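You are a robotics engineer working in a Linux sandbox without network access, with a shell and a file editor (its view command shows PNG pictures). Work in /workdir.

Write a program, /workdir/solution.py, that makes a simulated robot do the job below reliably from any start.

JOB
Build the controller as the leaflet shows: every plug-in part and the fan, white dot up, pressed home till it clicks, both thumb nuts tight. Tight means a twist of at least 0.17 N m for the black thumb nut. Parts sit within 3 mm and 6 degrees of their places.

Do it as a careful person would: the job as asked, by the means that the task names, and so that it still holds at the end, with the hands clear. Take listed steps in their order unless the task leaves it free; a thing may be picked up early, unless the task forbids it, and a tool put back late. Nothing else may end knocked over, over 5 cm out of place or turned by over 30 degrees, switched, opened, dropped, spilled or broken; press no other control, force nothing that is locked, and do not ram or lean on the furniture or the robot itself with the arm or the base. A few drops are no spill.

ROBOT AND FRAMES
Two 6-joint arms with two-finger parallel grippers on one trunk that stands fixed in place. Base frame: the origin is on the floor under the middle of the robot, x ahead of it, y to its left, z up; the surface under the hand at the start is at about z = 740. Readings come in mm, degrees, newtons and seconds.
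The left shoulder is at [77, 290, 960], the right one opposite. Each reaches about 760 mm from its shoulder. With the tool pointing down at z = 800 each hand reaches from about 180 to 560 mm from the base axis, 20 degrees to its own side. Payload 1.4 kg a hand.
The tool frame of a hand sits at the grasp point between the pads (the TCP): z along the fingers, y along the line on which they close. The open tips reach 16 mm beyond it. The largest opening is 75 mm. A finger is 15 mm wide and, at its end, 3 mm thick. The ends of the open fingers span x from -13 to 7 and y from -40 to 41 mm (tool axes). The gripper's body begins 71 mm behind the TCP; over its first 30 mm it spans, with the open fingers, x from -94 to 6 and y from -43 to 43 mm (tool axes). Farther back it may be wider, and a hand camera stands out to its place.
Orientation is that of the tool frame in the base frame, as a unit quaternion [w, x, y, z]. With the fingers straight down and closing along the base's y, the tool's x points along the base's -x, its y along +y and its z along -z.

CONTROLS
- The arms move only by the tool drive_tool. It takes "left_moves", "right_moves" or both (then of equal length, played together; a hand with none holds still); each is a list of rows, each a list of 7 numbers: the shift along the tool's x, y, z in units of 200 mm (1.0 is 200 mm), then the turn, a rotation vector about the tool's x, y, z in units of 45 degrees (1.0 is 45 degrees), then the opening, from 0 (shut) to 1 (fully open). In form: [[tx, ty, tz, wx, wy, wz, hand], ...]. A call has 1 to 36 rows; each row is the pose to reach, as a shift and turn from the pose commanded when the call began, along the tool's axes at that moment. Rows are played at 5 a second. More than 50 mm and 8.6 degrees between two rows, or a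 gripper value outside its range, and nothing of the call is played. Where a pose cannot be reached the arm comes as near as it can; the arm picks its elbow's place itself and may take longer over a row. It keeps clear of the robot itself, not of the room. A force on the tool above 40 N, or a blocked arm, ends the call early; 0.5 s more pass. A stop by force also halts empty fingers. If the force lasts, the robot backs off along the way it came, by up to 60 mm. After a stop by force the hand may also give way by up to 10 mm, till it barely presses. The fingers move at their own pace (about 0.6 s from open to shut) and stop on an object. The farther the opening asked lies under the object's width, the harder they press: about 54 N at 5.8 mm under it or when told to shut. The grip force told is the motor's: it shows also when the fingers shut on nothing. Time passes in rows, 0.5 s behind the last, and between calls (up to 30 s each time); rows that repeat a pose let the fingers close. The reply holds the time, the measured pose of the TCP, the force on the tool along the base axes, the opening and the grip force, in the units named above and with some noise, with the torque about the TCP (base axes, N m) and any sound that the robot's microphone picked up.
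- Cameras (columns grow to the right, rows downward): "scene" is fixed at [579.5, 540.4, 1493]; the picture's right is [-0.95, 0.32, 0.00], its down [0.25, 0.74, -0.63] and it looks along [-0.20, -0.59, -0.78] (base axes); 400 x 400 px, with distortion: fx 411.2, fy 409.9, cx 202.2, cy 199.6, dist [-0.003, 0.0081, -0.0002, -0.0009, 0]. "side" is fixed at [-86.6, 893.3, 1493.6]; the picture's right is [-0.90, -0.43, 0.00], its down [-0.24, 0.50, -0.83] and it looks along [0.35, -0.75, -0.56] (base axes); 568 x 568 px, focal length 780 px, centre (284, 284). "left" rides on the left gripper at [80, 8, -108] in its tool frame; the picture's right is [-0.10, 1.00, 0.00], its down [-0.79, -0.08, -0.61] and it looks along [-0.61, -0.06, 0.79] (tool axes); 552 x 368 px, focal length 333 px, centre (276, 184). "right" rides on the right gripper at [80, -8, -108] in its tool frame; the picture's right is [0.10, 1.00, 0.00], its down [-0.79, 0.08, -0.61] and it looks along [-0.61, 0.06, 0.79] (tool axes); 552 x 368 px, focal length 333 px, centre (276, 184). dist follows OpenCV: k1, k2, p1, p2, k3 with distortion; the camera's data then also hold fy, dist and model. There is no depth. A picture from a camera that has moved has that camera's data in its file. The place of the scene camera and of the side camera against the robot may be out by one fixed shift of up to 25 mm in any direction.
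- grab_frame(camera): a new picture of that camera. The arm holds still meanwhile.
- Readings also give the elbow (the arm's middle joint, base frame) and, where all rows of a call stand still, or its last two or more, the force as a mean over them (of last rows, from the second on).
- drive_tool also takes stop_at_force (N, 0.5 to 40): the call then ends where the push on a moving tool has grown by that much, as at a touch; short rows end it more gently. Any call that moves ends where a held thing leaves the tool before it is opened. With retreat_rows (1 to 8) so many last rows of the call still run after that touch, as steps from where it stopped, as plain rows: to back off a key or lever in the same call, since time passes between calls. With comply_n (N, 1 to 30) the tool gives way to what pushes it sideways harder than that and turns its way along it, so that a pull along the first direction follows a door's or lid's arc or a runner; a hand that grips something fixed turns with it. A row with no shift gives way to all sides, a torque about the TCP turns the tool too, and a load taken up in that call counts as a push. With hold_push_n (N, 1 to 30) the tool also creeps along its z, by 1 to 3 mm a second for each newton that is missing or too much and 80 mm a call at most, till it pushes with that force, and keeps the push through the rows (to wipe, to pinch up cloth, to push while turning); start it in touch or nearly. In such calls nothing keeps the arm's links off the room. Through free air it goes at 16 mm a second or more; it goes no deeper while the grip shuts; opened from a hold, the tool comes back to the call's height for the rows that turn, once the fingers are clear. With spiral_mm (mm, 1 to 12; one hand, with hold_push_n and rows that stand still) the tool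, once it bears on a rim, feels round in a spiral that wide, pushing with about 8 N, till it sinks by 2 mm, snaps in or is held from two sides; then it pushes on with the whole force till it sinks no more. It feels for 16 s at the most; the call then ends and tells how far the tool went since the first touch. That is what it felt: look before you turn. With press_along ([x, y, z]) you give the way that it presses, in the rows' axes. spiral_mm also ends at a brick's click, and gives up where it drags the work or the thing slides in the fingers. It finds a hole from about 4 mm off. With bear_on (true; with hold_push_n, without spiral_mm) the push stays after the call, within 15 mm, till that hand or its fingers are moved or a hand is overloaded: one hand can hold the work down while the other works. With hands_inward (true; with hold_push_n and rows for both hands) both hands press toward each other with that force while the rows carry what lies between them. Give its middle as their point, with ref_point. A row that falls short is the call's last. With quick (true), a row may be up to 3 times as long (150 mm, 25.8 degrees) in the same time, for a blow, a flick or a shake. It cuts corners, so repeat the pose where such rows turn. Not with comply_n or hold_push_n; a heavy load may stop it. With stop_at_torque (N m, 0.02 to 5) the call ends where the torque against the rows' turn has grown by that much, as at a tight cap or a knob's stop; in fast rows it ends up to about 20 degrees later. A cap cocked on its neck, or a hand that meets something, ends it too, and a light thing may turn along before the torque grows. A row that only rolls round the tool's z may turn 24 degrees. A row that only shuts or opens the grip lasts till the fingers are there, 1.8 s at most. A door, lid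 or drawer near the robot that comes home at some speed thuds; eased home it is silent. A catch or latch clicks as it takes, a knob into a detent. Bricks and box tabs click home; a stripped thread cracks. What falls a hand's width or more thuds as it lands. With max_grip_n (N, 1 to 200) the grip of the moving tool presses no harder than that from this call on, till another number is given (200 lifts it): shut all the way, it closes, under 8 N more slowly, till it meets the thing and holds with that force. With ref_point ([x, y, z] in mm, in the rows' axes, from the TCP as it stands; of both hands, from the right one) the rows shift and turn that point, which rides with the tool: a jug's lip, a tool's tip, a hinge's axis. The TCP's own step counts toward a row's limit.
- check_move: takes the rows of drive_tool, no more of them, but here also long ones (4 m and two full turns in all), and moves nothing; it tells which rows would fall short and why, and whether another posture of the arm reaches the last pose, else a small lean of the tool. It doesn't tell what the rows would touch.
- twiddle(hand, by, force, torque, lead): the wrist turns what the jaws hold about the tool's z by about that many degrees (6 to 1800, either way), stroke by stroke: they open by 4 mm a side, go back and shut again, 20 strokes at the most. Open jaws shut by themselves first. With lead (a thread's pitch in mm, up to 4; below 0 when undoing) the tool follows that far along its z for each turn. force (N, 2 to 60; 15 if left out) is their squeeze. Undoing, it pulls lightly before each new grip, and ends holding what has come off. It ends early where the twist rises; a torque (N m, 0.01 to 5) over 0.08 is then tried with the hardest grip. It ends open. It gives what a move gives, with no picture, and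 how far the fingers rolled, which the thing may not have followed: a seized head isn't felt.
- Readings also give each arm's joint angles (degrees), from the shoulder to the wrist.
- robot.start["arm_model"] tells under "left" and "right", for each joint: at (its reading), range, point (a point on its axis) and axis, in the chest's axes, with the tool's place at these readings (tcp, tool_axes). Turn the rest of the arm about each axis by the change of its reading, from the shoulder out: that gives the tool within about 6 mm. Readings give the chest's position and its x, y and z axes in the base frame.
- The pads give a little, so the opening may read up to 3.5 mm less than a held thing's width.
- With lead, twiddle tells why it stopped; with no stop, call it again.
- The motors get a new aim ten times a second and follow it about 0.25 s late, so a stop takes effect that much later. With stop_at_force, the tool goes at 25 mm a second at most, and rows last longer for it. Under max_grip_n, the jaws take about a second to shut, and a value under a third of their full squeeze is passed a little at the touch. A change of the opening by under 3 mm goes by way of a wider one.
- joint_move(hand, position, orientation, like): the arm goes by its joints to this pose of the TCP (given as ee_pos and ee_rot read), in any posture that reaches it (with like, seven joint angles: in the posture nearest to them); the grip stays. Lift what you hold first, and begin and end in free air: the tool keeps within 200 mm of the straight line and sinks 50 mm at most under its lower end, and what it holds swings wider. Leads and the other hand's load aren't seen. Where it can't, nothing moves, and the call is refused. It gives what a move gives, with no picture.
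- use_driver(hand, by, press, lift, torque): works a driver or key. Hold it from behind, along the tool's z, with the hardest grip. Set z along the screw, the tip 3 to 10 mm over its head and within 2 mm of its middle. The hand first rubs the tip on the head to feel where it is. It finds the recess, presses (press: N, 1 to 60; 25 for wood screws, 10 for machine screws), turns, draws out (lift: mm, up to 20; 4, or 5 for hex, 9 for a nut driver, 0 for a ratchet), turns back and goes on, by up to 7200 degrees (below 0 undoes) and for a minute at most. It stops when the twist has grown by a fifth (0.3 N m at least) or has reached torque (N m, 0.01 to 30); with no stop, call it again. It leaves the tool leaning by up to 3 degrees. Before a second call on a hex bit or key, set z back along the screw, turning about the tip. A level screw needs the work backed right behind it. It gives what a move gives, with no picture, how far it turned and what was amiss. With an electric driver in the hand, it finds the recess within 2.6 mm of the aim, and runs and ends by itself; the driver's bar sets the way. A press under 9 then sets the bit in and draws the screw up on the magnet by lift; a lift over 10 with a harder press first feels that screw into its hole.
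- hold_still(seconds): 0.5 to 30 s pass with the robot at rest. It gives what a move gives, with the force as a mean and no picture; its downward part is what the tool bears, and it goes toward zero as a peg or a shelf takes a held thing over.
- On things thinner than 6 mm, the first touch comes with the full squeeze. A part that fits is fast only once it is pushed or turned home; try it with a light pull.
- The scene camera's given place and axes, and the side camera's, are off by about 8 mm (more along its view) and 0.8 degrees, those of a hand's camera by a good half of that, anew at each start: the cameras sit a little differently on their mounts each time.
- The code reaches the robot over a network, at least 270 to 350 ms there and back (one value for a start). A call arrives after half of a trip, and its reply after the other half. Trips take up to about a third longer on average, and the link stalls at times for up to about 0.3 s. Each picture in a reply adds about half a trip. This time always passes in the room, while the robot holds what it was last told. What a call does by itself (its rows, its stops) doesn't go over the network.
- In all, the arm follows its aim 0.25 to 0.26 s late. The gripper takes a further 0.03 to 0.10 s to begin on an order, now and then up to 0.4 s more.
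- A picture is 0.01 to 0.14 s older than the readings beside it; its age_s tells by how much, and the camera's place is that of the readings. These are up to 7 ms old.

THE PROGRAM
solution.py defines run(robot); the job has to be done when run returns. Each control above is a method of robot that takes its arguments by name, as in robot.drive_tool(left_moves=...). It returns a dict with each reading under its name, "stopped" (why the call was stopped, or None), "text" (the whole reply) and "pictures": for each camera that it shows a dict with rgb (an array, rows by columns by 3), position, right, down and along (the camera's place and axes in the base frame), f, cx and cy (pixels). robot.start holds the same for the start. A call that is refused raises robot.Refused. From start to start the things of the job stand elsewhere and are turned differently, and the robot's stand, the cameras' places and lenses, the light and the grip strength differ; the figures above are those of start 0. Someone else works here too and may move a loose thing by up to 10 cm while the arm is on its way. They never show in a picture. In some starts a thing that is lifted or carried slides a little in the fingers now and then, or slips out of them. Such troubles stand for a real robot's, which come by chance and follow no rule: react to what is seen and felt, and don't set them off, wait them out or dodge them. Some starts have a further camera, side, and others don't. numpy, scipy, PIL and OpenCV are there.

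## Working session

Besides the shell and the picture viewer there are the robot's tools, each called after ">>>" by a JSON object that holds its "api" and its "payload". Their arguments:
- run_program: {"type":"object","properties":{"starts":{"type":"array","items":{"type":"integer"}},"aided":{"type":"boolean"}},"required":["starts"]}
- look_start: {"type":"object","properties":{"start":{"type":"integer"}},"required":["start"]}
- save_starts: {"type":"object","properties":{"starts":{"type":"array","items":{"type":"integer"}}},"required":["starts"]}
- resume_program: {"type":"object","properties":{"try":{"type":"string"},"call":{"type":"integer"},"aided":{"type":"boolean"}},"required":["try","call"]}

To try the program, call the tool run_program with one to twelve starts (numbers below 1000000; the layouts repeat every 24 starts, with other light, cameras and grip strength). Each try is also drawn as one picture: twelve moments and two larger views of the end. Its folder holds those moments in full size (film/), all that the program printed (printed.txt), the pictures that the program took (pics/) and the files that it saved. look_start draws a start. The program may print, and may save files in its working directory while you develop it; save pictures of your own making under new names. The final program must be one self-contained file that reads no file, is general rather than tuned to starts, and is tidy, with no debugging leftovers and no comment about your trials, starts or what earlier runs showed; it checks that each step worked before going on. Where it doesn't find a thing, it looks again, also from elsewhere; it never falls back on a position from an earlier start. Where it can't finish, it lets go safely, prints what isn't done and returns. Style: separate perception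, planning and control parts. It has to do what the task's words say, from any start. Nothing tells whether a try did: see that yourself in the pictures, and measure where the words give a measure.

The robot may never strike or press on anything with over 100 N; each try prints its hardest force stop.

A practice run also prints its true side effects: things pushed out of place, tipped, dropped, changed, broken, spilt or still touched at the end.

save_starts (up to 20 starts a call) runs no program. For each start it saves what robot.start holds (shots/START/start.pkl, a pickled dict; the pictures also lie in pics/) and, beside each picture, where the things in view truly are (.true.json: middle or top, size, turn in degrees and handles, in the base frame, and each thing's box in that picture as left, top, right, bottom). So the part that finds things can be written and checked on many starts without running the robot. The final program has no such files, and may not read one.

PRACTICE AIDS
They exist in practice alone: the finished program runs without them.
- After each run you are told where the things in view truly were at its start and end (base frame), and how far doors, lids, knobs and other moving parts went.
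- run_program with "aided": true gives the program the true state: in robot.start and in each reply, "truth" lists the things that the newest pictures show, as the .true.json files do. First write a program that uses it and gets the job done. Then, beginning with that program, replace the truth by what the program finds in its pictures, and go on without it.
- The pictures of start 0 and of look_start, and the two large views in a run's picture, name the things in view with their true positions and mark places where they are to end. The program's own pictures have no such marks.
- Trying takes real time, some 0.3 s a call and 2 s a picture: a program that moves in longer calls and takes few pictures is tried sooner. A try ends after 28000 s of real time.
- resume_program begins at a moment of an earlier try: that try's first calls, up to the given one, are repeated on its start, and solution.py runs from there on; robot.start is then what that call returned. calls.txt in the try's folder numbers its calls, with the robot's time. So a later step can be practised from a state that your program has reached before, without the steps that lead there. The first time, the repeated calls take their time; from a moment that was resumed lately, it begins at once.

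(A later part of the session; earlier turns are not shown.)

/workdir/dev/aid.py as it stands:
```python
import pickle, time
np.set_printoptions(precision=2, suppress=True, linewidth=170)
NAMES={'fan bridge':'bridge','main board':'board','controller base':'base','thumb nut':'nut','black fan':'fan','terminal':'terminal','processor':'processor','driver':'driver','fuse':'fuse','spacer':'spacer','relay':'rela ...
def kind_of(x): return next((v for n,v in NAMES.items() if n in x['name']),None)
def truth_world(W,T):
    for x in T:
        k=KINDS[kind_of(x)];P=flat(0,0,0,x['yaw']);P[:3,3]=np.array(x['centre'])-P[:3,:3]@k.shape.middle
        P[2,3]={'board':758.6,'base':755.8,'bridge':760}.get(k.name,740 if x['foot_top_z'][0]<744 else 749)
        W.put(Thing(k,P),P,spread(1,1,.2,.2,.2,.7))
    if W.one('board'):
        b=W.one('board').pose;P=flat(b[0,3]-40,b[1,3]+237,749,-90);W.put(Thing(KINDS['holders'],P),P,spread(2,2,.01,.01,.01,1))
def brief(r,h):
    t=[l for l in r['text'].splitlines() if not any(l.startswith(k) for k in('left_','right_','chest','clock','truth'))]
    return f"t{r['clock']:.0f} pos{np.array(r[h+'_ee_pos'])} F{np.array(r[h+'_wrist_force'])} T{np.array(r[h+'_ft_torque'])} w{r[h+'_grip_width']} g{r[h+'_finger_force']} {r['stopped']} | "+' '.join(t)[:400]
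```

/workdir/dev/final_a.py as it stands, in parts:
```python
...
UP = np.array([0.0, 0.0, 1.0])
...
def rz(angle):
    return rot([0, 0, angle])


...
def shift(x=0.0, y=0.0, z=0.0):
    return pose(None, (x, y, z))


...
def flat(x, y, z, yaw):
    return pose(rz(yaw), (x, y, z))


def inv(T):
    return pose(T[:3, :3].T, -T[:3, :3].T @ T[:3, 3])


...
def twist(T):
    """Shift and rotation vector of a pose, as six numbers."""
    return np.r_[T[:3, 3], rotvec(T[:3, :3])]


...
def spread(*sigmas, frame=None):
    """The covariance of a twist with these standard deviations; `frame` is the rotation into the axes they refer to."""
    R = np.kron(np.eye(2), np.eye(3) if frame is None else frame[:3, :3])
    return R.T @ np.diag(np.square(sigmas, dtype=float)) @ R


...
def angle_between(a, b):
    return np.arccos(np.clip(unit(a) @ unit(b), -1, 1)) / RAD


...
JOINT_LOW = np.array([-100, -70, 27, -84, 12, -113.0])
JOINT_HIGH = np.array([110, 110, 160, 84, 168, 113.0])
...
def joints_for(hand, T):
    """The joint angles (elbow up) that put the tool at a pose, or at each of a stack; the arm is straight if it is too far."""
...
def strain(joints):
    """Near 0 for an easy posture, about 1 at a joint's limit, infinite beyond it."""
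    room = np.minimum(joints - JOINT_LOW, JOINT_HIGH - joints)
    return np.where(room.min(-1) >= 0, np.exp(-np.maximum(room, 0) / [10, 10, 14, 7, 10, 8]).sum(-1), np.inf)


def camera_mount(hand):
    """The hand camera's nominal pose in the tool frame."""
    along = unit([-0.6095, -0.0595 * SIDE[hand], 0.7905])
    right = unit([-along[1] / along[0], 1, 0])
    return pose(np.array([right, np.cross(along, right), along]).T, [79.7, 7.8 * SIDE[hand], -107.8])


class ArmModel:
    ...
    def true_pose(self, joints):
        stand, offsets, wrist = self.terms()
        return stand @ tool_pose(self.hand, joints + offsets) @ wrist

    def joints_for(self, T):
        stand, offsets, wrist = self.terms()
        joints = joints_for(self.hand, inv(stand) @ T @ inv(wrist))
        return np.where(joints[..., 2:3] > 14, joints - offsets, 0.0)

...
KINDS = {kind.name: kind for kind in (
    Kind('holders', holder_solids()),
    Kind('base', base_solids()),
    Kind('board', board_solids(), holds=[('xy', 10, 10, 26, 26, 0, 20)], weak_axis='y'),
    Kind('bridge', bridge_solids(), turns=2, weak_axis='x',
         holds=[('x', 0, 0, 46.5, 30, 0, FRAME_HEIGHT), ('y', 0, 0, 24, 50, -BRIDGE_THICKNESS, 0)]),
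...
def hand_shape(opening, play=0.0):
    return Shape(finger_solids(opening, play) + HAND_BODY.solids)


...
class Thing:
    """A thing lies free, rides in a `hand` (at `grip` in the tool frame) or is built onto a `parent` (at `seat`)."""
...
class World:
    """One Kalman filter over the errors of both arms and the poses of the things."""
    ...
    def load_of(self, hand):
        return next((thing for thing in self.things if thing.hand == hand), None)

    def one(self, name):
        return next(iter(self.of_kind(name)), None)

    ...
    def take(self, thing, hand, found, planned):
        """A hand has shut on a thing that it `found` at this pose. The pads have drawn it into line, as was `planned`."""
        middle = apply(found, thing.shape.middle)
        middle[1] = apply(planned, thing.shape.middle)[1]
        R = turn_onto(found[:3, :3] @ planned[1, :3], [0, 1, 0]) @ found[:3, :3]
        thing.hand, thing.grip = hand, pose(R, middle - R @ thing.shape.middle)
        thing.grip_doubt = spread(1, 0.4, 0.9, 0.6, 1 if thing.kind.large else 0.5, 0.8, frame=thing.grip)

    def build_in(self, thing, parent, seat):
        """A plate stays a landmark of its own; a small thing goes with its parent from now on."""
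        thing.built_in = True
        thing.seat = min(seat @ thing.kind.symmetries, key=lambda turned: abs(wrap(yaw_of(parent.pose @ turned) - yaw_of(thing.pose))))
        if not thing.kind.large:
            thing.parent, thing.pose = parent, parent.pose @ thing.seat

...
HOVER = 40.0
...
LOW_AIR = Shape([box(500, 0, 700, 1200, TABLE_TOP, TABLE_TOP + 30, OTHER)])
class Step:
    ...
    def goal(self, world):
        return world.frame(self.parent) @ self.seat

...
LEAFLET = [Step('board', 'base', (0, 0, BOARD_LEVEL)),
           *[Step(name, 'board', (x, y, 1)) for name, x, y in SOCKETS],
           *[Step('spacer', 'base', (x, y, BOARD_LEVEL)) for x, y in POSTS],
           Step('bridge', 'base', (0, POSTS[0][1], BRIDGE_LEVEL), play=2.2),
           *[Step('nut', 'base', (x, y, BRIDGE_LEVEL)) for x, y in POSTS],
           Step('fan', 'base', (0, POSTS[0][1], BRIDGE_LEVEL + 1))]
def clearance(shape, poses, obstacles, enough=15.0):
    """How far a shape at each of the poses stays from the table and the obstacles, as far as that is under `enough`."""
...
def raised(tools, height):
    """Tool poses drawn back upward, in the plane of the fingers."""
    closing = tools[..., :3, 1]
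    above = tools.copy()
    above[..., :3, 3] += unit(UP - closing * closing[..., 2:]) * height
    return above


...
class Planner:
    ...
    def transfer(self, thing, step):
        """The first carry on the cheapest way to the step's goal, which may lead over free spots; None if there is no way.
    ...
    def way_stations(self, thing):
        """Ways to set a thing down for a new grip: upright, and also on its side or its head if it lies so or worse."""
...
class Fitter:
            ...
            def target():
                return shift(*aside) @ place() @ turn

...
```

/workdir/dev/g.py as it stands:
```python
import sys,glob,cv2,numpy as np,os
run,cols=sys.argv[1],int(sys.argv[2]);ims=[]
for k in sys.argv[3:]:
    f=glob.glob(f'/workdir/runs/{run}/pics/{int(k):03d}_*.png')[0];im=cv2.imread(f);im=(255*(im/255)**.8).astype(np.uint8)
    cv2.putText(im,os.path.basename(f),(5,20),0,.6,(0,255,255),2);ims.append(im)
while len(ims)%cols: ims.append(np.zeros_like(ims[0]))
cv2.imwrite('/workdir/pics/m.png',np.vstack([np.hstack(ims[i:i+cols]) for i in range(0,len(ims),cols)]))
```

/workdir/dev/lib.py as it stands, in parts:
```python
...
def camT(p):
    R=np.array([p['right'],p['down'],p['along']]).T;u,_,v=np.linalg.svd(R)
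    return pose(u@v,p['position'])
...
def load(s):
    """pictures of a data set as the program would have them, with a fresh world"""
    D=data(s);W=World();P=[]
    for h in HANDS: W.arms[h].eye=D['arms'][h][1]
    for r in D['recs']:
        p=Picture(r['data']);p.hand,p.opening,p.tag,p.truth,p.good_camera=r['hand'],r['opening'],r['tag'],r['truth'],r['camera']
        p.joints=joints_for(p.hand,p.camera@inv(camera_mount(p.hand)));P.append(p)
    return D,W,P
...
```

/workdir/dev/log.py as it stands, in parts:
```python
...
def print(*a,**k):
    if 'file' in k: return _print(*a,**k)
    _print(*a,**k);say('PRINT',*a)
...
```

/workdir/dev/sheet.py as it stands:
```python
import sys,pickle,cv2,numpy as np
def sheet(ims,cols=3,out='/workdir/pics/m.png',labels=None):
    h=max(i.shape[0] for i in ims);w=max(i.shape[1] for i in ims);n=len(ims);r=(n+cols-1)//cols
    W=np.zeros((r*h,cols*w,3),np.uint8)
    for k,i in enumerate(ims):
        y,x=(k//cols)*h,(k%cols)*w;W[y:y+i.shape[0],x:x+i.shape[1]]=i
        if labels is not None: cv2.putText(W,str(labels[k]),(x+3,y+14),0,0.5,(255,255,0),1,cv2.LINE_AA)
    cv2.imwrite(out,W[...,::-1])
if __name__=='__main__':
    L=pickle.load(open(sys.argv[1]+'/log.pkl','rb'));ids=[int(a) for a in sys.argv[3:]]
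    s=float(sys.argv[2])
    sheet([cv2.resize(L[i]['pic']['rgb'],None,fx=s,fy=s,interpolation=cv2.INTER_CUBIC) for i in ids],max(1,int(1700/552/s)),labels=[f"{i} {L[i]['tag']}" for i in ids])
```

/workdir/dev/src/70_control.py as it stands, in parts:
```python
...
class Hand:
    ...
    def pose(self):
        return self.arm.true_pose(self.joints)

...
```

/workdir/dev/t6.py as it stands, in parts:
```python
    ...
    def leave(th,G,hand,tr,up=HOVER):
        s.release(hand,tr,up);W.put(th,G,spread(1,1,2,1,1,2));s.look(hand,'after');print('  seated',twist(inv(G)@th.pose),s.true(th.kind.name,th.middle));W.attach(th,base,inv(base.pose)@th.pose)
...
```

View /workdir/pics/m.png

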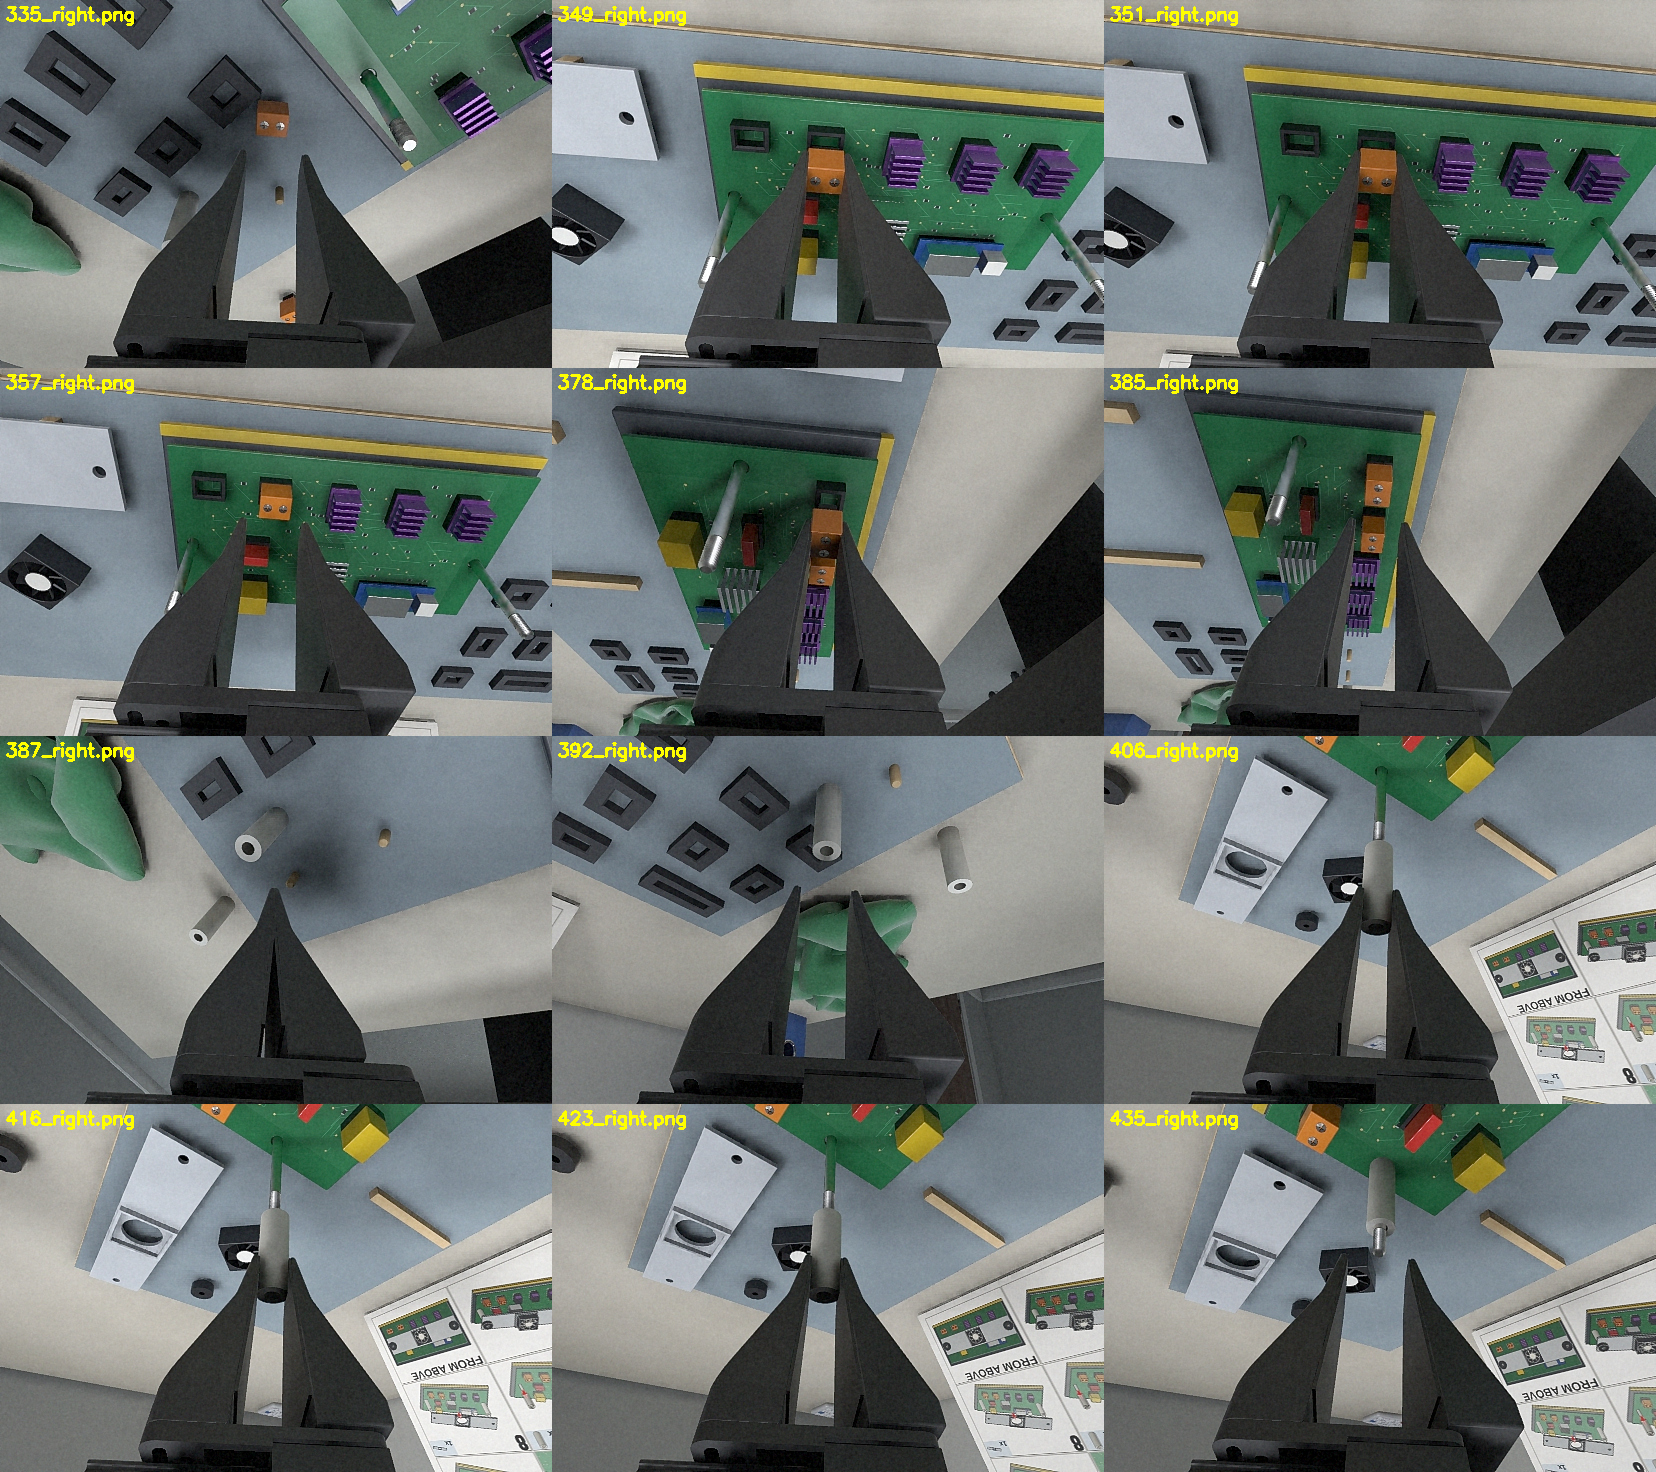

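```bash
cd /workdir/dev; python3 g.py 035_start121 3 488 505 526 529 531 543 552 554 556 568 660 847; cat ../runs/035_start121/printed.txt; awk '{t=$2; if (NR>1 && 0) print}' ../runs/035_start121/calls.txt; sed -n 440,500p ../runs/035_start121/calls.txt | tr '\n' ';'
```

```text
Trying again: the driver is no longer there.
Trying again: a hand was stopped on its way.
The controller is built.
440 824.8 s grab_frame;441 829.2 s drive_tool;442 829.5 s grab_frame;443 831.1 s drive_tool;444 832.2 s drive_tool;445 833.3 s drive_tool;446 834.4 s drive_tool;447 835.7 s drive_tool;448 836.7 s drive_tool;449 837.9 s drive_tool;450 839.6 s drive_tool;451 840.9 s drive_tool;452 846.8 s drive_tool;453 847.8 s drive_tool;454 848.2 s grab_frame;455 849.7 s drive_tool;456 850.0 s grab_frame;457 851.5 s drive_tool;458 852.6 s drive_tool;459 857.5 s drive_tool;460 858.7 s drive_tool;461 859.9 s drive_tool;462 860.9 s drive_tool;463 861.4 s grab_frame;464 862.7 s drive_tool;465 863.9 s drive_tool;466 868.8 s drive_tool;467 873.7 s drive_tool;468 878.6 s drive_tool;469 883.6 s drive_tool;470 885.5 s drive_tool;471 886.6 s drive_tool;472 888.0 s drive_tool;473 889.2 s drive_tool;474 889.6 s grab_frame;475 893.8 s drive_tool;476 894.1 s grab_frame;477 897.3 s drive_tool;478 897.7 s grab_frame;479 921.3 s drive_tool;480 921.6 s grab_frame;481 923.0 s drive_tool;482 924.3 s drive_tool;483 925.4 s drive_tool;484 926.4 s drive_tool;485 927.7 s drive_tool;486 928.9 s drive_tool;487 933.6 s drive_tool;488 934.8 s drive_tool;489 939.0 s drive_tool;490 939.4 s grab_frame;491 940.8 s drive_tool;492 941.9 s drive_tool;493 944.2 s drive_tool;494 945.3 s drive_tool;495 946.6 s drive_tool;496 947.9 s drive_tool;497 951.4 s drive_tool;498 951.7 s grab_frame;499 955.8 s drive_tool;500 956.2 s grab_frame;
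```

View /workdir/pics/m.png

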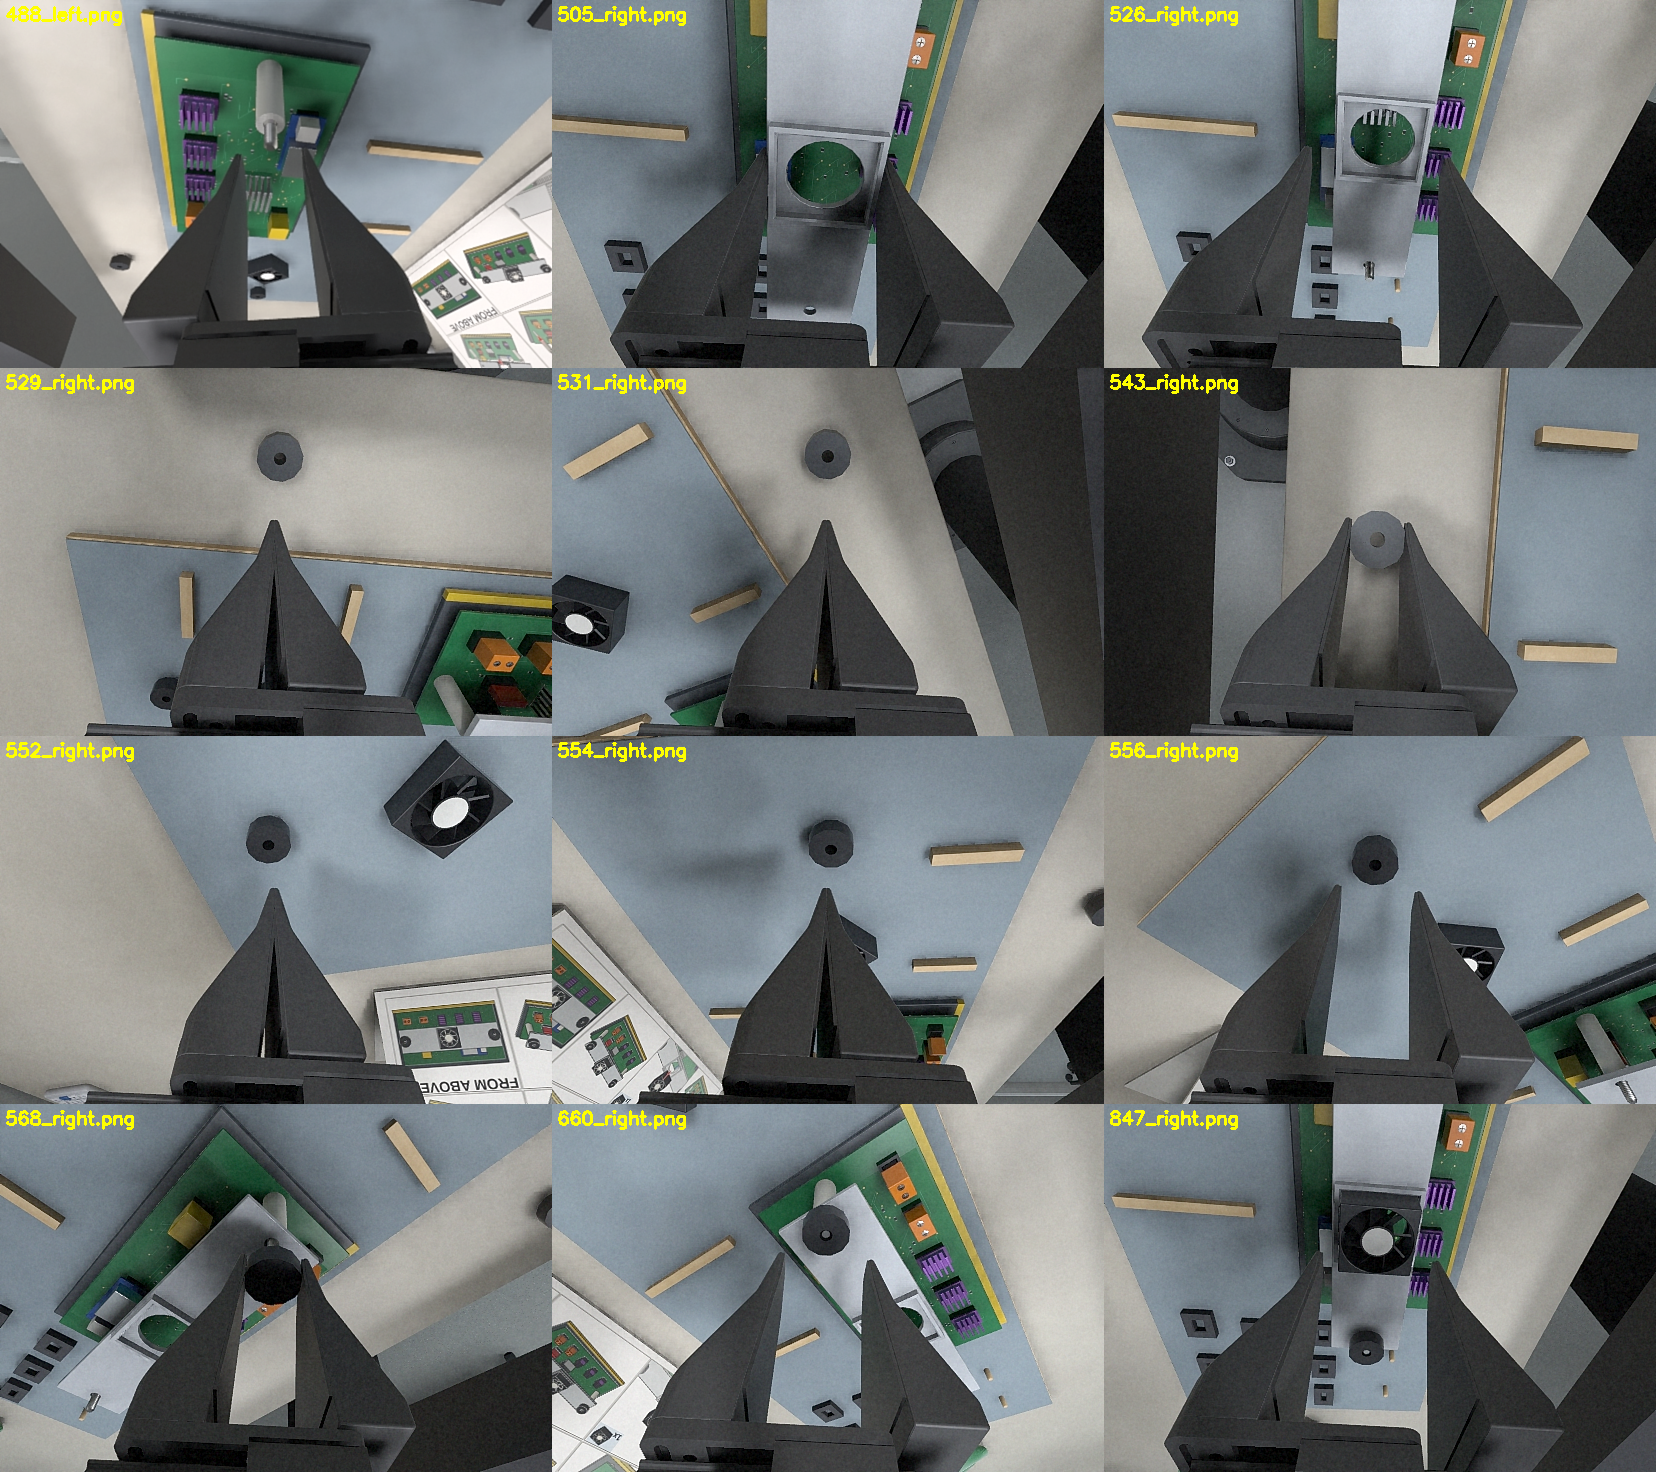

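```bash
cd /workdir/dev; python3 - <<'EOF'
import cv2,glob,numpy as np
ims=[]
for k,(cx,cy) in ((365,(276,130)),(378,(276,160)),(385,(276,130)),(435,(215,40)),(529,(490,290)),(554,(380,310)),(660,(350,95)),(351,(276,160))):
    im=cv2.imread(glob.glob(f'/workdir/runs/035_start121/pics/{k:03d}_*.png')[0]);im=(255*(im/255)**.7).astype(np.uint8)
    im=cv2.copyMakeBorder(im,60,60,60,60,0)[cy:cy+120,cx:cx+120];im=cv2.resize(im,None,fx=3.3,fy=3.3,interpolation=cv2.INTER_CUBIC);cv2.putText(im,str(k),(5,20),0,.7,(0,255,255),2);ims.append(im)
cv2.imwrite('/workdir/pics/m.png',np.vstack([np.hstack(ims[:4]),np.hstack(ims[4:])]))
EOF
grep -n grab ../runs/035_start121/calls.txt | awk -F'[: ]' '{print NR": c"$2" t"$3}' | sed -n 72,84p | tr '\n' ';'; echo; sed -n 345,385p ../runs/035_start121/calls.txt | tr '\n' ';'; cat ../runs/035_start121/pics/385_right.json
```

```text
72: c321 t578.9;73: c333 t594.8;74: c340 t606.9;75: c342 t610.8;76: c344 t617.5;77: c346 t624.7;78: c360 t643.4;79: c369 t660.8;80: c376 t672.1;81: c387 t700.2;82: c389 t704.3;83: c391 t710.9;84: c394 t723.1;
345 624.3 s drive_tool;346 624.7 s grab_frame;347 626.4 s drive_tool;348 627.5 s drive_tool;349 628.6 s drive_tool;350 629.7 s drive_tool;351 631.0 s drive_tool;352 632.0 s drive_tool;353 633.1 s drive_tool;354 634.4 s drive_tool;355 635.8 s drive_tool;356 639.8 s drive_tool;357 640.9 s drive_tool;358 642.0 s drive_tool;359 643.0 s drive_tool;360 643.4 s grab_frame;361 645.0 s drive_tool;362 646.1 s drive_tool;363 651.0 s drive_tool;364 655.9 s drive_tool;365 657.0 s drive_tool;366 658.0 s drive_tool;367 659.2 s drive_tool;368 660.2 s drive_tool;369 660.8 s grab_frame;370 662.2 s drive_tool;371 663.4 s drive_tool;372 668.4 s drive_tool;373 669.5 s drive_tool;374 670.6 s drive_tool;375 671.7 s drive_tool;376 672.1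 s grab_frame;377 673.5 s drive_tool;378 674.6 s drive_tool;379 679.5 s drive_tool;380 684.4 s drive_tool;381 689.3 s drive_tool;382 694.3 s drive_tool;383 696.2 s drive_tool;384 697.3 s drive_tool;385 698.6 s drive_tool;{"position": [338.7, -304.7, 925.5], "right": [-0.9945, -0.0947, 0.0436], "down": [-0.0345, 0.6933, 0.7197], "along": [-0.0985, 0.7143, -0.6928], "f": 333.0, "cx": 276.0, "cy": 184.0, "age_s": 0.028}
```

View /workdir/pics/m.png

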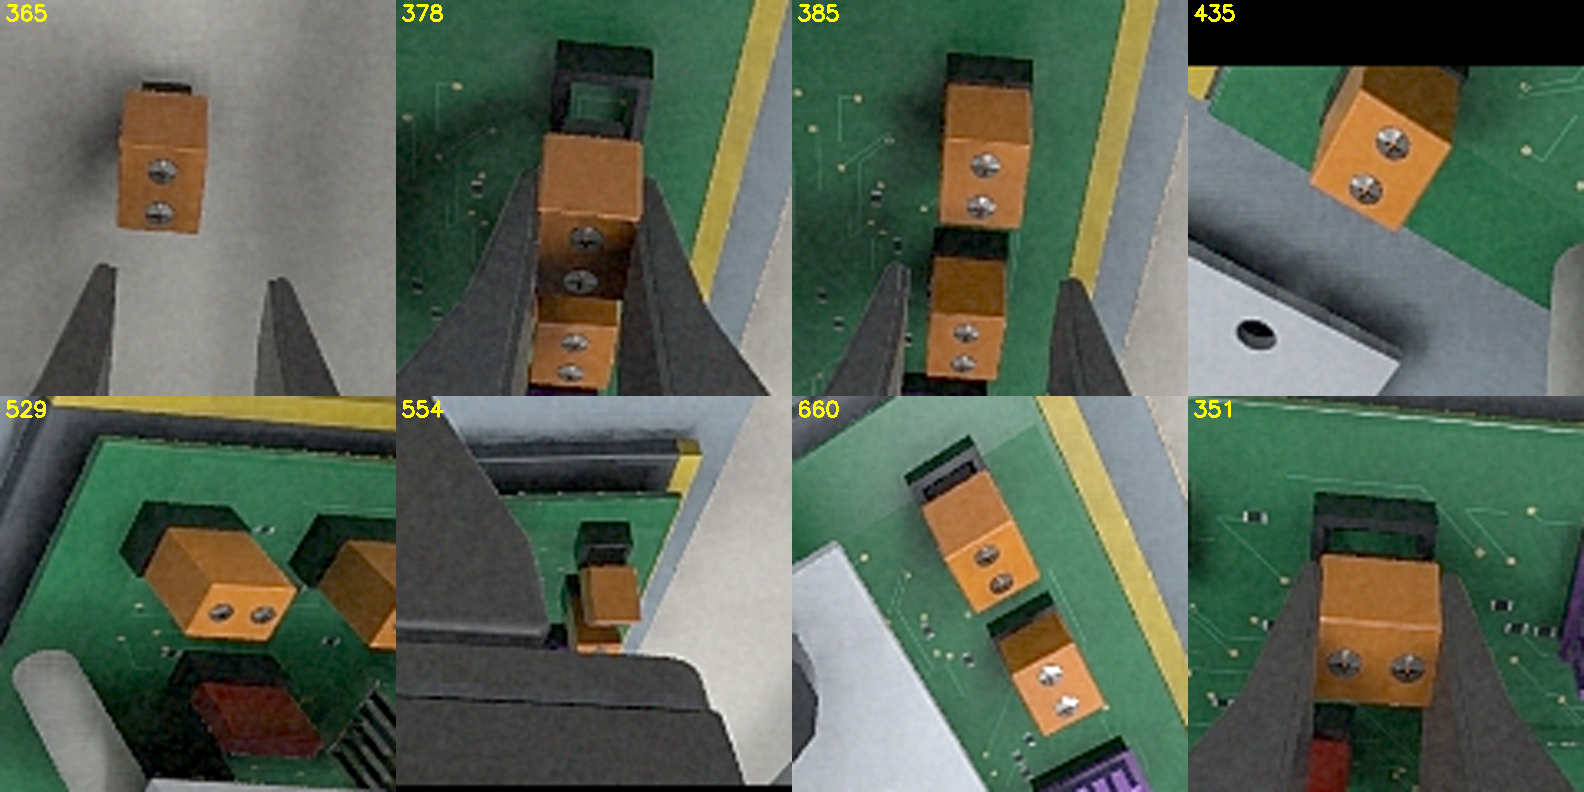

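```bash
cd /workdir/dev; cat lib.py; cat v4.py | head -40; grep -n grab ../runs/035_start121/calls.txt | awk -F'[: ]' '{print "c"$2" t"$3}' | sed -n 92,104p | tr '\n' ';'; echo; sed -n 498,525p ../runs/035_start121/calls.txt | tr '\n' ';'; for k in 531 533 543; do cat ../runs/035_start121/pics/${k}_right.json; echo; done
```

```text
import glob,sys,pickle,time
for _f in sorted(glob.glob('/workdir/dev/src/*.py')): exec(compile(open(_f).read(),_f,'exec'))
from sheet import sheet
from scipy.optimize import least_squares
np.set_printoptions(precision=2,suppress=True,linewidth=170)
def camT(p):
    R=np.array([p['right'],p['down'],p['along']]).T;u,_,v=np.linalg.svd(R)
    return pose(u@v,p['position'])
def zoom(pic,outs,Xs,s=3,pad=12,bb=None,gamma=.7,size=None):
    ats=[o.locate(X)[1] for o,X in zip(outs,Xs)]
    if bb is None:
        al=np.vstack(ats);lo=np.maximum(al.min(0)-pad,0).astype(int);hi=np.minimum(al.max(0)+pad,[551,367]).astype(int)
    else: lo,hi=np.array(bb[:2]).astype(int).clip(0),np.array(bb[2:]).astype(int)
    im=(255*(pic.rgb[lo[1]:hi[1],lo[0]:hi[0]].clip(0,255)/255)**gamma).astype(np.uint8)
    if size: s=min(size[0]/im.shape[1],size[1]/im.shape[0])
    im=cv2.resize(im,None,fx=s,fy=s,interpolation=cv2.INTER_CUBIC)
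    for o,X,at in zip(outs,Xs,ats):
        e=np.abs(o.misfit(X)[0]) if hasattr(o,'found') else np.zeros(len(at));t=o.trust if hasattr(o,'found') else np.ones(len(at))
        for p,ee,tt in zip(at,e,t):
            cv2.circle(im,tuple(int(v) for v in ((p-lo+.5)*s-.5)*16),16,(255,255,0) if ee<.6 and tt>.1 else (255,0,0),-1,cv2.LINE_AA,4)
    return im
DATA=[26,30,32,33,34,36,42,43,45,46]
def data(s): return pickle.load(open(f'/workdir/runs/019_start{s}/data.pkl','rb'))
def crop(rec,P,mm=40,size=110):
    p=Picture(rec['data']);c=apply(inv(rec['camera']),P);u=p.project(c);r=mm*p.f/c[2]
    M=np.array([[2*r/size,0,u[0]-r],[0,2*r/size,u[1]-r]]);return cv2.warpAffine(rec['data']['rgb'],M,(size,size),flags=cv2.INTER_CUBIC|cv2.WARP_INVERSE_MAP)
def load(s):
    """pictures of a data set as the program would have them, with a fresh world"""
    D=data(s);W=World();P=[]
    for h in HANDS: W.arms[h].eye=D['arms'][h][1]
    for r in D['recs']:
        p=Picture(r['data']);p.hand,p.opening,p.tag,p.truth,p.good_camera=r['hand'],r['opening'],r['tag'],r['truth'],r['camera']
        p.joints=joints_for(p.hand,p.camera@inv(camera_mount(p.hand)));P.append(p)
    return D,W,P
exec(open('/workdir/dev/aid.py').read())
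def setup(s):
    D,W,P=load(s);W,cf=pickle.load(open(f'/tmp/setup{s}.pkl','rb'))
    for t in W.things: t.kind=KINDS[t.kind.name];t.shape=t.kind.shape
    W.fixtures=[(TRUNK,np.eye(4))]
    for p,(c,f) in zip(P,cf): p.camera,p.free=c,f
    tw=dict(D['world']);G=W.one('base').pose@inv(tw['base'])
    return D,W,P,G
def mosaic(P,cell=2,z=745):
    V=TopView(P,cell);tot=0;n=1e-6
    for p in P:
        px,sh=V.pixels(p,z);tot=tot+sample(p.rgb,px)*sh[...,None];n=n+sh[...,None]
    return V,np.ascontiguousarray((tot/n).astype(np.uint8))
from q2 import *
import multiprocessing as mp
def job(run):
    f=min(glob.glob(run+'/state*.pkl'),key=lambda s:int(re.search(r'state(\d+)',s)[1]))
    C=pickle.load(open(f,'rb'));W=World();thaw(W,C);W.fixtures[0]=(TRUNK,np.eye(4));PL=Planner(W);out=[];t0=time.time()
    for step in LEAFLET:
        loose=[t for t in W.of_kind(step.kind.name) if not t.built_in]
        if not loose: continue
        th=loose[0];line=[];n=0;worst=0;head=f'L{int(run[-2:])%24} {th.kind.name} {th.middle.round()} t{angle_between(th.pose[:3,2],UP):.0f}:'
        for k in range(7):
            tr=PL.transfer(th,step);d=(tr is None or tr.risk>Job.RISKY) and not th.kind.large and PL.drag(th)
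            if d: line.append(f'DRAG{d[2][:2].round()}');th.pose=shift(*d[2])@th.pose;worst=99;continue
            if tr is None: line.append('NOWAY');worst=99;break
            T=th.pose@tr.approach;E=tr.target@tr.leave@tr.grasp;O=W.obstacles([th])
            rf=[clearance(finger_shape(tr.width,FINGER_PLAY),X[None],O,8)[0] for X in(T,E)];rb=[clearance(HAND_BODY,X[None],O,30)[0] for X in(T,E)]
            line.append(f'[{tr.hand[0]} r{tr.risk:.1f} l{angle_between(T[:3,2],-UP):.0f}/{angle_between(E[:3,2],-UP):.0f} f{rf[0]:.0f}/{rf[1]:.0f} b{rb[0]:.0f}/{rb[1]:.0f}'+(']' if tr.final else f' >{tr.target[0,3]:.0f},{tr.target[1,3]:.0f} t{angle_between(tr.target[:3,2],UP):.0f}]'))
            worst=max(worst,tr.risk,9*(min(rb)<10),9*(min(rf)<0));n+=1;th.pose=tr.target@tr.leave
            if tr.final: break
        if worst>4.5 or n>2: out.append(head+' '.join(line))
        th.pose=step.goal(W);W.build_in(th,W.one(step.parent),step.seat)
    return out+[f'L{int(run[-2:])%24} {time.time()-t0:.0f}s']
if __name__=='__main__':
    runs=sorted(glob.glob('/workdir/runs/02[46]_start*'))
    if sys.argv[1:]: runs=[r for r in runs if str(int(r[-2:])%24) in sys.argv[1:]]
    with mp.Pool(2) as p:
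        for o in p.imap(job,runs): print('\n'.join(o),flush=True)
c454 t848.2;c456 t850.0;c463 t861.4;c474 t889.6;c476 t894.1;c478 t897.7;c480 t921.6;c490 t939.4;c498 t951.7;c500 t956.2;c502 t960.2;c514 t975.9;c602 t1215.1;
498 951.7 s grab_frame;499 955.8 s drive_tool;500 956.2 s grab_frame;501 959.8 s drive_tool;502 960.2 s grab_frame;503 961.7 s drive_tool;504 962.8 s drive_tool;505 963.8 s drive_tool;506 965.0 s drive_tool;507 966.2 s drive_tool;508 967.3 s drive_tool;509 968.4 s drive_tool;510 969.7 s drive_tool;511 971.0 s drive_tool;512 974.4 s drive_tool;513 975.5 s drive_tool;514 975.9 s grab_frame;515 977.4 s drive_tool;516 978.5 s drive_tool;517 983.4 s drive_tool;518 988.4 s drive_tool;519 997.1 s drive_tool;520 1004.4 s drive_tool;521 1005.5 s drive_tool;522 1006.7 s drive_tool;523 1008.5 s drive_tool;524 1016.2 s drive_tool;525 1023.7 s drive_tool;{"position": [218.4, -383.1, 937.5], "right": [-0.9082, 0.4154, 0.0505], "down": [0.3947, 0.8101, 0.4336], "along": [0.1391, 0.4137, -0.8997], "f": 333.0, "cx": 276.0, "cy": 184.0, "age_s": 0.026}
{"position": [224.3, -348.5, 936.1], "right": [0.9963, 0.0869, -0.0065], "down": [0.087, -0.9958, 0.0295], "along": [-0.004, -0.03, -0.9996], "f": 333.0, "cx": 276.0, "cy": 184.0, "age_s": 0.037}
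{"position": [222.5, -342.9, 919.5], "right": [0.9974, 0.0727, 0.0046], "down": [0.0725, -0.9968, 0.0328], "along": [0.007, -0.0324, -0.9995], "f": 333.0, "cx": 276.0, "cy": 184.0, "age_s": 0.042}
```

```bash
cd /workdir/dev; cat q2.py | head -20; cat > h1.py <<'EOF'
from lib import *
import json
def cam(run,k):
    f=glob.glob(f'/workdir/runs/{run}/pics/{k:03d}_*.json')[0];d=json.load(open(f));h='left' if 'left' in f else 'right'
    return h,camT(d)@inv(camera_mount(h))
W=World()
def put(n,x,y,z,yaw): return W.put(Thing(KINDS[n],None),flat(x,y,z,yaw),spread(1,1,1,1,1,1))
base=put('base',361,-123,755.8,-90)
put('holders',501-40,-155+237,749,-90)
W.rests=[(KINDS['board'].shape,flat(501,-155,758.6,-90)),(KINDS['bridge'].shape,flat(327,-359,760,-90))]
for s in LEAFLET[:-3]:
    t=W.put(Thing(s.kind,None),s.goal(W),spread(1,1,1,1,1,1));W.build_in(t,W.one(s.parent),s.seat)
nut=put('nut',224,-349,740,0);put('nut',409,-416,749,0);put('fan',410,-324,749,-46)
PL=Planner(W)
if __name__=='__main__':
    for k in (531,533,543):
        h,T=cam('035_start121',k);print(k,T[:3,3],joints_for(h,T),'lean',angle_between(T[:3,2],-UP))
    tr=PL.transfer(nut,LEAFLET[-3]);T=nut.pose@tr.approach;E=tr.target@tr.leave@tr.grasp
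    print(tr.hand,tr.final,T[:3,3],joints_for(tr.hand,raised(T,HOVER)),E[:3,3],joints_for(tr.hand,E))
EOF
timeout 200 python3 h1.py
```

```text
# plans the whole job offline in stored worlds
from lib import *
exec(open('/workdir/dev/log.py').read().split('def _freeze')[1].join(['def _freeze','']).split('def _attempt')[0])
def plan(name,verbose=False):
    C=pickle.load(open(name,'rb'));W=World();thaw(W,C);W.fixtures[0]=(TRUNK,np.eye(4));PL=Planner(W);t0=time.time()
    for step in LEAFLET[-C['left']:]:
        loose=[t for t in W.of_kind(step.kind.name) if not t.built_in]
        if not loose: print('  missing',step.kind.name);continue
        th=loose[0]
        for k in range(5):
            t=time.time();tr=PL.transfer(th,step);t=time.time()-t
            if tr is None: print('  NO WAY',th.kind.name,th.middle.round(),'tilt %.0f'%angle_between(th.pose[:3,2],UP));break
            T=th.pose@tr.approach;E=tr.target@tr.leave@tr.grasp;q=W.arms[tr.hand].joints_for(np.array([T,E]))
            room=[clearance(hand_shape(tr.width,FINGER_PLAY),X[None],W.obstacles([th]),8)[0] for X in(T,E)]
            if verbose or not tr.final or k or strain(q).max()>1.2 or min(room)<0:
                print(f'  {th.kind.name} {th.middle.round()} tilt{angle_between(th.pose[:3,2],UP):.0f} {tr.hand} w{tr.width} lean{angle_between(T[:3,2],-UP):.0f}/{angle_between(E[:3,2],-UP):.0f} strain{strain(q).round(1)} room{np.round(room,1)}',
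                  'final' if tr.final else f'-> {tr.target[:3,3].round()} tilt{angle_between(tr.target[:3,2],UP):.0f}',f'{t:.0f}s')
            th.pose=tr.target@tr.leave
            if tr.final: break
        th.pose=step.goal(W);W.build_in(th,W.one(step.parent),step.seat)
531 [ 236.   -329.74  815.53] [  9.26   8.02 141.18  39.94  98.38 -50.22] lean 12.374847223980744
533 [ 223.55 -349.82  801.82] [-46.84  30.31 131.21  48.45  68.91  38.17] lean 36.07496007497826
543 [ 223.26 -344.54  785.22] [-46.55  32.76 133.2   43.17  68.04  39.  ] lean 35.88535773775375
right True [ 224.   -349.    759.79] [-27.55   1.11 149.44  29.44  90.    47.45] [ 367.   -215.    833.89] [ 15.42  27.27 105.03  47.71  90.     0.42]
```

```bash
cd /workdir/dev; cat > h2.py <<'EOF'
from h1 import *
h,T=cam('035_start121',533);q0=joints_for(h,T)
_,T2=cam('035_start121',543)
grip=inv(shift(z=-40)@T)@nut.pose
print('grip',twist(grip))
stops=PL.way_stations(nut)
W.take(nut,h,grip,grip)
def lacks(hand,start,end,opening):
    arm, load, obstacles = W.arms[hand], W.load_of(hand), W.obstacles() + [(LOW_AIR, np.eye(4))];out=[]
    for lean, fold in ((0, 0), (4, 0), (8, 0), (13, 0), (19, 4), (26, 10), (34, 20)):
        def posture(share):
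            joints = start + share * (end - start)
            arch = np.sin(np.pi * share) ** 0.6 if 0 < share < 1 else 0.0
            joints = joints + arch * np.array([0, -lean, fold, lean - fold, 0, 0])
            return np.clip(joints, np.minimum(JOINT_LOW, np.minimum(start, end)), np.maximum(JOINT_HIGH, np.maximum(start, end)))
        fine = np.array([posture(share) for share in np.linspace(0, 1, 61)])
        tools = np.array([arm.true_pose(joints) for joints in fine])
        def rm(obs):
            room = clearance(hand_shape(round(opening), 3), tools, obs, 25)
            return np.minimum(room, clearance(load.shape, tools @ load.grip, obs, 25)) if load else room
        room=rm(obstacles)
        from_start, to_end = (np.linalg.norm(tools[:, :3, 3] - tools[k, :3, 3], axis=1) for k in (0, -1))
        wanted = np.minimum(22, np.minimum(room[0] - 2 + 0.2 * from_start, room[-1] - 2 + 0.2 * to_end))
        out.append((round((wanted - room).max()),round(rm(obstacles[:-1]).min())))
    return out,room[[0,-1]]
seen=set()
for s in stops:
    key=tuple(s.pose[:2,3].round())
    if key in seen: continue
    seen.add(key)
    for yaw in range(0,360,90):
        E=shift(z=25)@s.pose@pose(rz(yaw))@inv(nut.grip);q=joints_for(h,E)
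        if np.isfinite(strain(q)): print(key,yaw,q.round(),*lacks(h,q0,q,24))
EOF
timeout 300 python3 h2.py
```

```text
grip [-12.09   1.84  18.09 106.08 104.77  30.65]
(np.float64(330.0), np.float64(190.0)) 270 [  74.   63.   67.   35.  123. -109.] [(43, -21), (37, -10), (29, -8), (23, -8), (13, -8), (4, -8), (14, -8)] [ 9.98 -7.76]
```

```bash
cd /workdir/dev; python3 - <<'EOF'
import glob,json,os
for f in sorted(glob.glob('/workdir/runs/035_start128/pics/*.json'))[:110]:
    d=json.load(open(f));n=os.path.basename(f)[:-5]
    import numpy as np
    p=np.array(d['position']);a=np.array(d['along']);t=p+a*(750-p[2])/a[2]
    if int(n[:3])>170: print(n,p.round(),'->',t[:2].round(),end=' | ')
EOF
```

```text
(no output)
```

```bash
cd /workdir/dev; python3 - <<'EOF'
import glob,json,os,numpy as np
F=sorted(glob.glob('/workdir/runs/035_start128/pics/*.json'),key=lambda f:int(os.path.basename(f).split('_')[0]))
for f in F[:95]:
    d=json.load(open(f));n=os.path.basename(f)[:-5]
    p=np.array(d['position']);a=np.array(d['along']);t=p+a*(750-p[2])/a[2]
    if int(n.split('_')[0])>130: print(n,p.round().astype(int),'->',t[:2].round().astype(int))
EOF
```

```text
136_right [ 500 -135  911] -> [473  90]
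138_right [406  47 937] -> [314 190]
141_right [276 122 925] -> [445 102]
144_left [300 186 914] -> [442 100]
159_left [430  95 900] -> [421 -62]
164_left [430  94 902] -> [419 -64]
172_left [430  96 925] -> [417 -85]
174_left [255 -14 918] -> [ 380 -129]
178_right [ 392 -123  932] -> [269 -39]
180_right [ 328 -174  908] -> [324 -21]
194_right [333 -56 907] -> [476 -32]
198_right [330 -54 907] -> [476 -30]
206_right [331 -55 934] -> [498 -28]
208_right [573 -79 813] -> [2401 1829]
210_right [579 -86 807] -> [3028 2435]
214_left [649 175 866] -> [689  11]
227_left [530 126 839] -> [858  -3]
229_left [553 177 832] -> [795 -29]
231_left [506  79 834] -> [829  75]
234_left [ 600  122 1033] -> [618  35]
236_left [481   2 959] -> [801 174]
239_right [ 597 -157  943] -> [709 340]
243_left [505  78 834] -> [832  75]
245_left [540 187 836] -> [784 -23]
247_left [506  77 832] -> [815  73]
249_left [ 149  231 1088] -> [348 247]
252_left [ 237  151 1097] -> [415 336]
254_left [ 339  331 1019] -> [837 328]
256_left [ 371  201 1044] -> [636 349]
258_left [ 364  140 1050] -> [630 233]
260_left [ 220   70 1078] -> [341 116]
263_right [ 153 -233 1085] -> [ 371 -211]
265_right [ 238 -146 1094] -> [ 444 -295]
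268_right [ 349 -326 1017] -> [ 912 -265]
270_right [ 373 -197 1043] -> [ 675 -308]
272_right [ 357 -130 1044] -> [ 642 -187]
274_right [ 216  -65 1072] -> [347 -74]
277_left [501  78 836] -> [815  70]
279_left [546 182 835] -> [794 -31]
282_left [513  76 832] -> [837  72]
284_left [ 192  356 1041] -> [327 467]
286_left [ 314  338 1029] -> [532 515]
288_left [400 381 995] -> [798 229]
290_left [ 411  212 1007] -> [731  15]
292_left [ 314  311 1033] -> [460 174]
294_left [ 322  138 1031] -> [443 -21]
296_left [ 216  205 1058] -> [312 143]
300_right [ 189 -360 1044] -> [ 352 -453]
302_right [ 321 -340 1016] -> [ 569 -491]
304_right [ 416 -373  989] -> [ 828 -167]
306_right [ 417 -196 1000] -> [744  68]
308_right [ 330 -301 1027] -> [ 474 -134]
310_right [ 323 -120 1028] -> [433  73]
312_right [ 224 -199 1055] -> [ 314 -105]
316_left [504  82 833] -> [809  77]
318_left [544 186 835] -> [784 -23]
320_left [507  76 830] -> [819  70]
323_left [ 146  232 1090] -> [348 246]
325_left [ 236  150 1102] -> [420 335]
327_left [ 342  330 1017] -> [826 333]
329_left [ 369  204 1045] -> [641 354]
331_left [ 358  143 1053] -> [631 240]
334_left [ 221   74 1078] -> [341 120]
337_right [ 154 -233 1083] -> [ 366 -211]
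339_right [ 231 -146 1099] -> [ 441 -294]
341_right [ 354 -329 1019] -> [ 917 -268]
```

```bash
cd /workdir/dev; python3 g.py 035_start128 3 208 210 214 227 229 231 234 236 239 243 290 306
```

```text
(no output)
```

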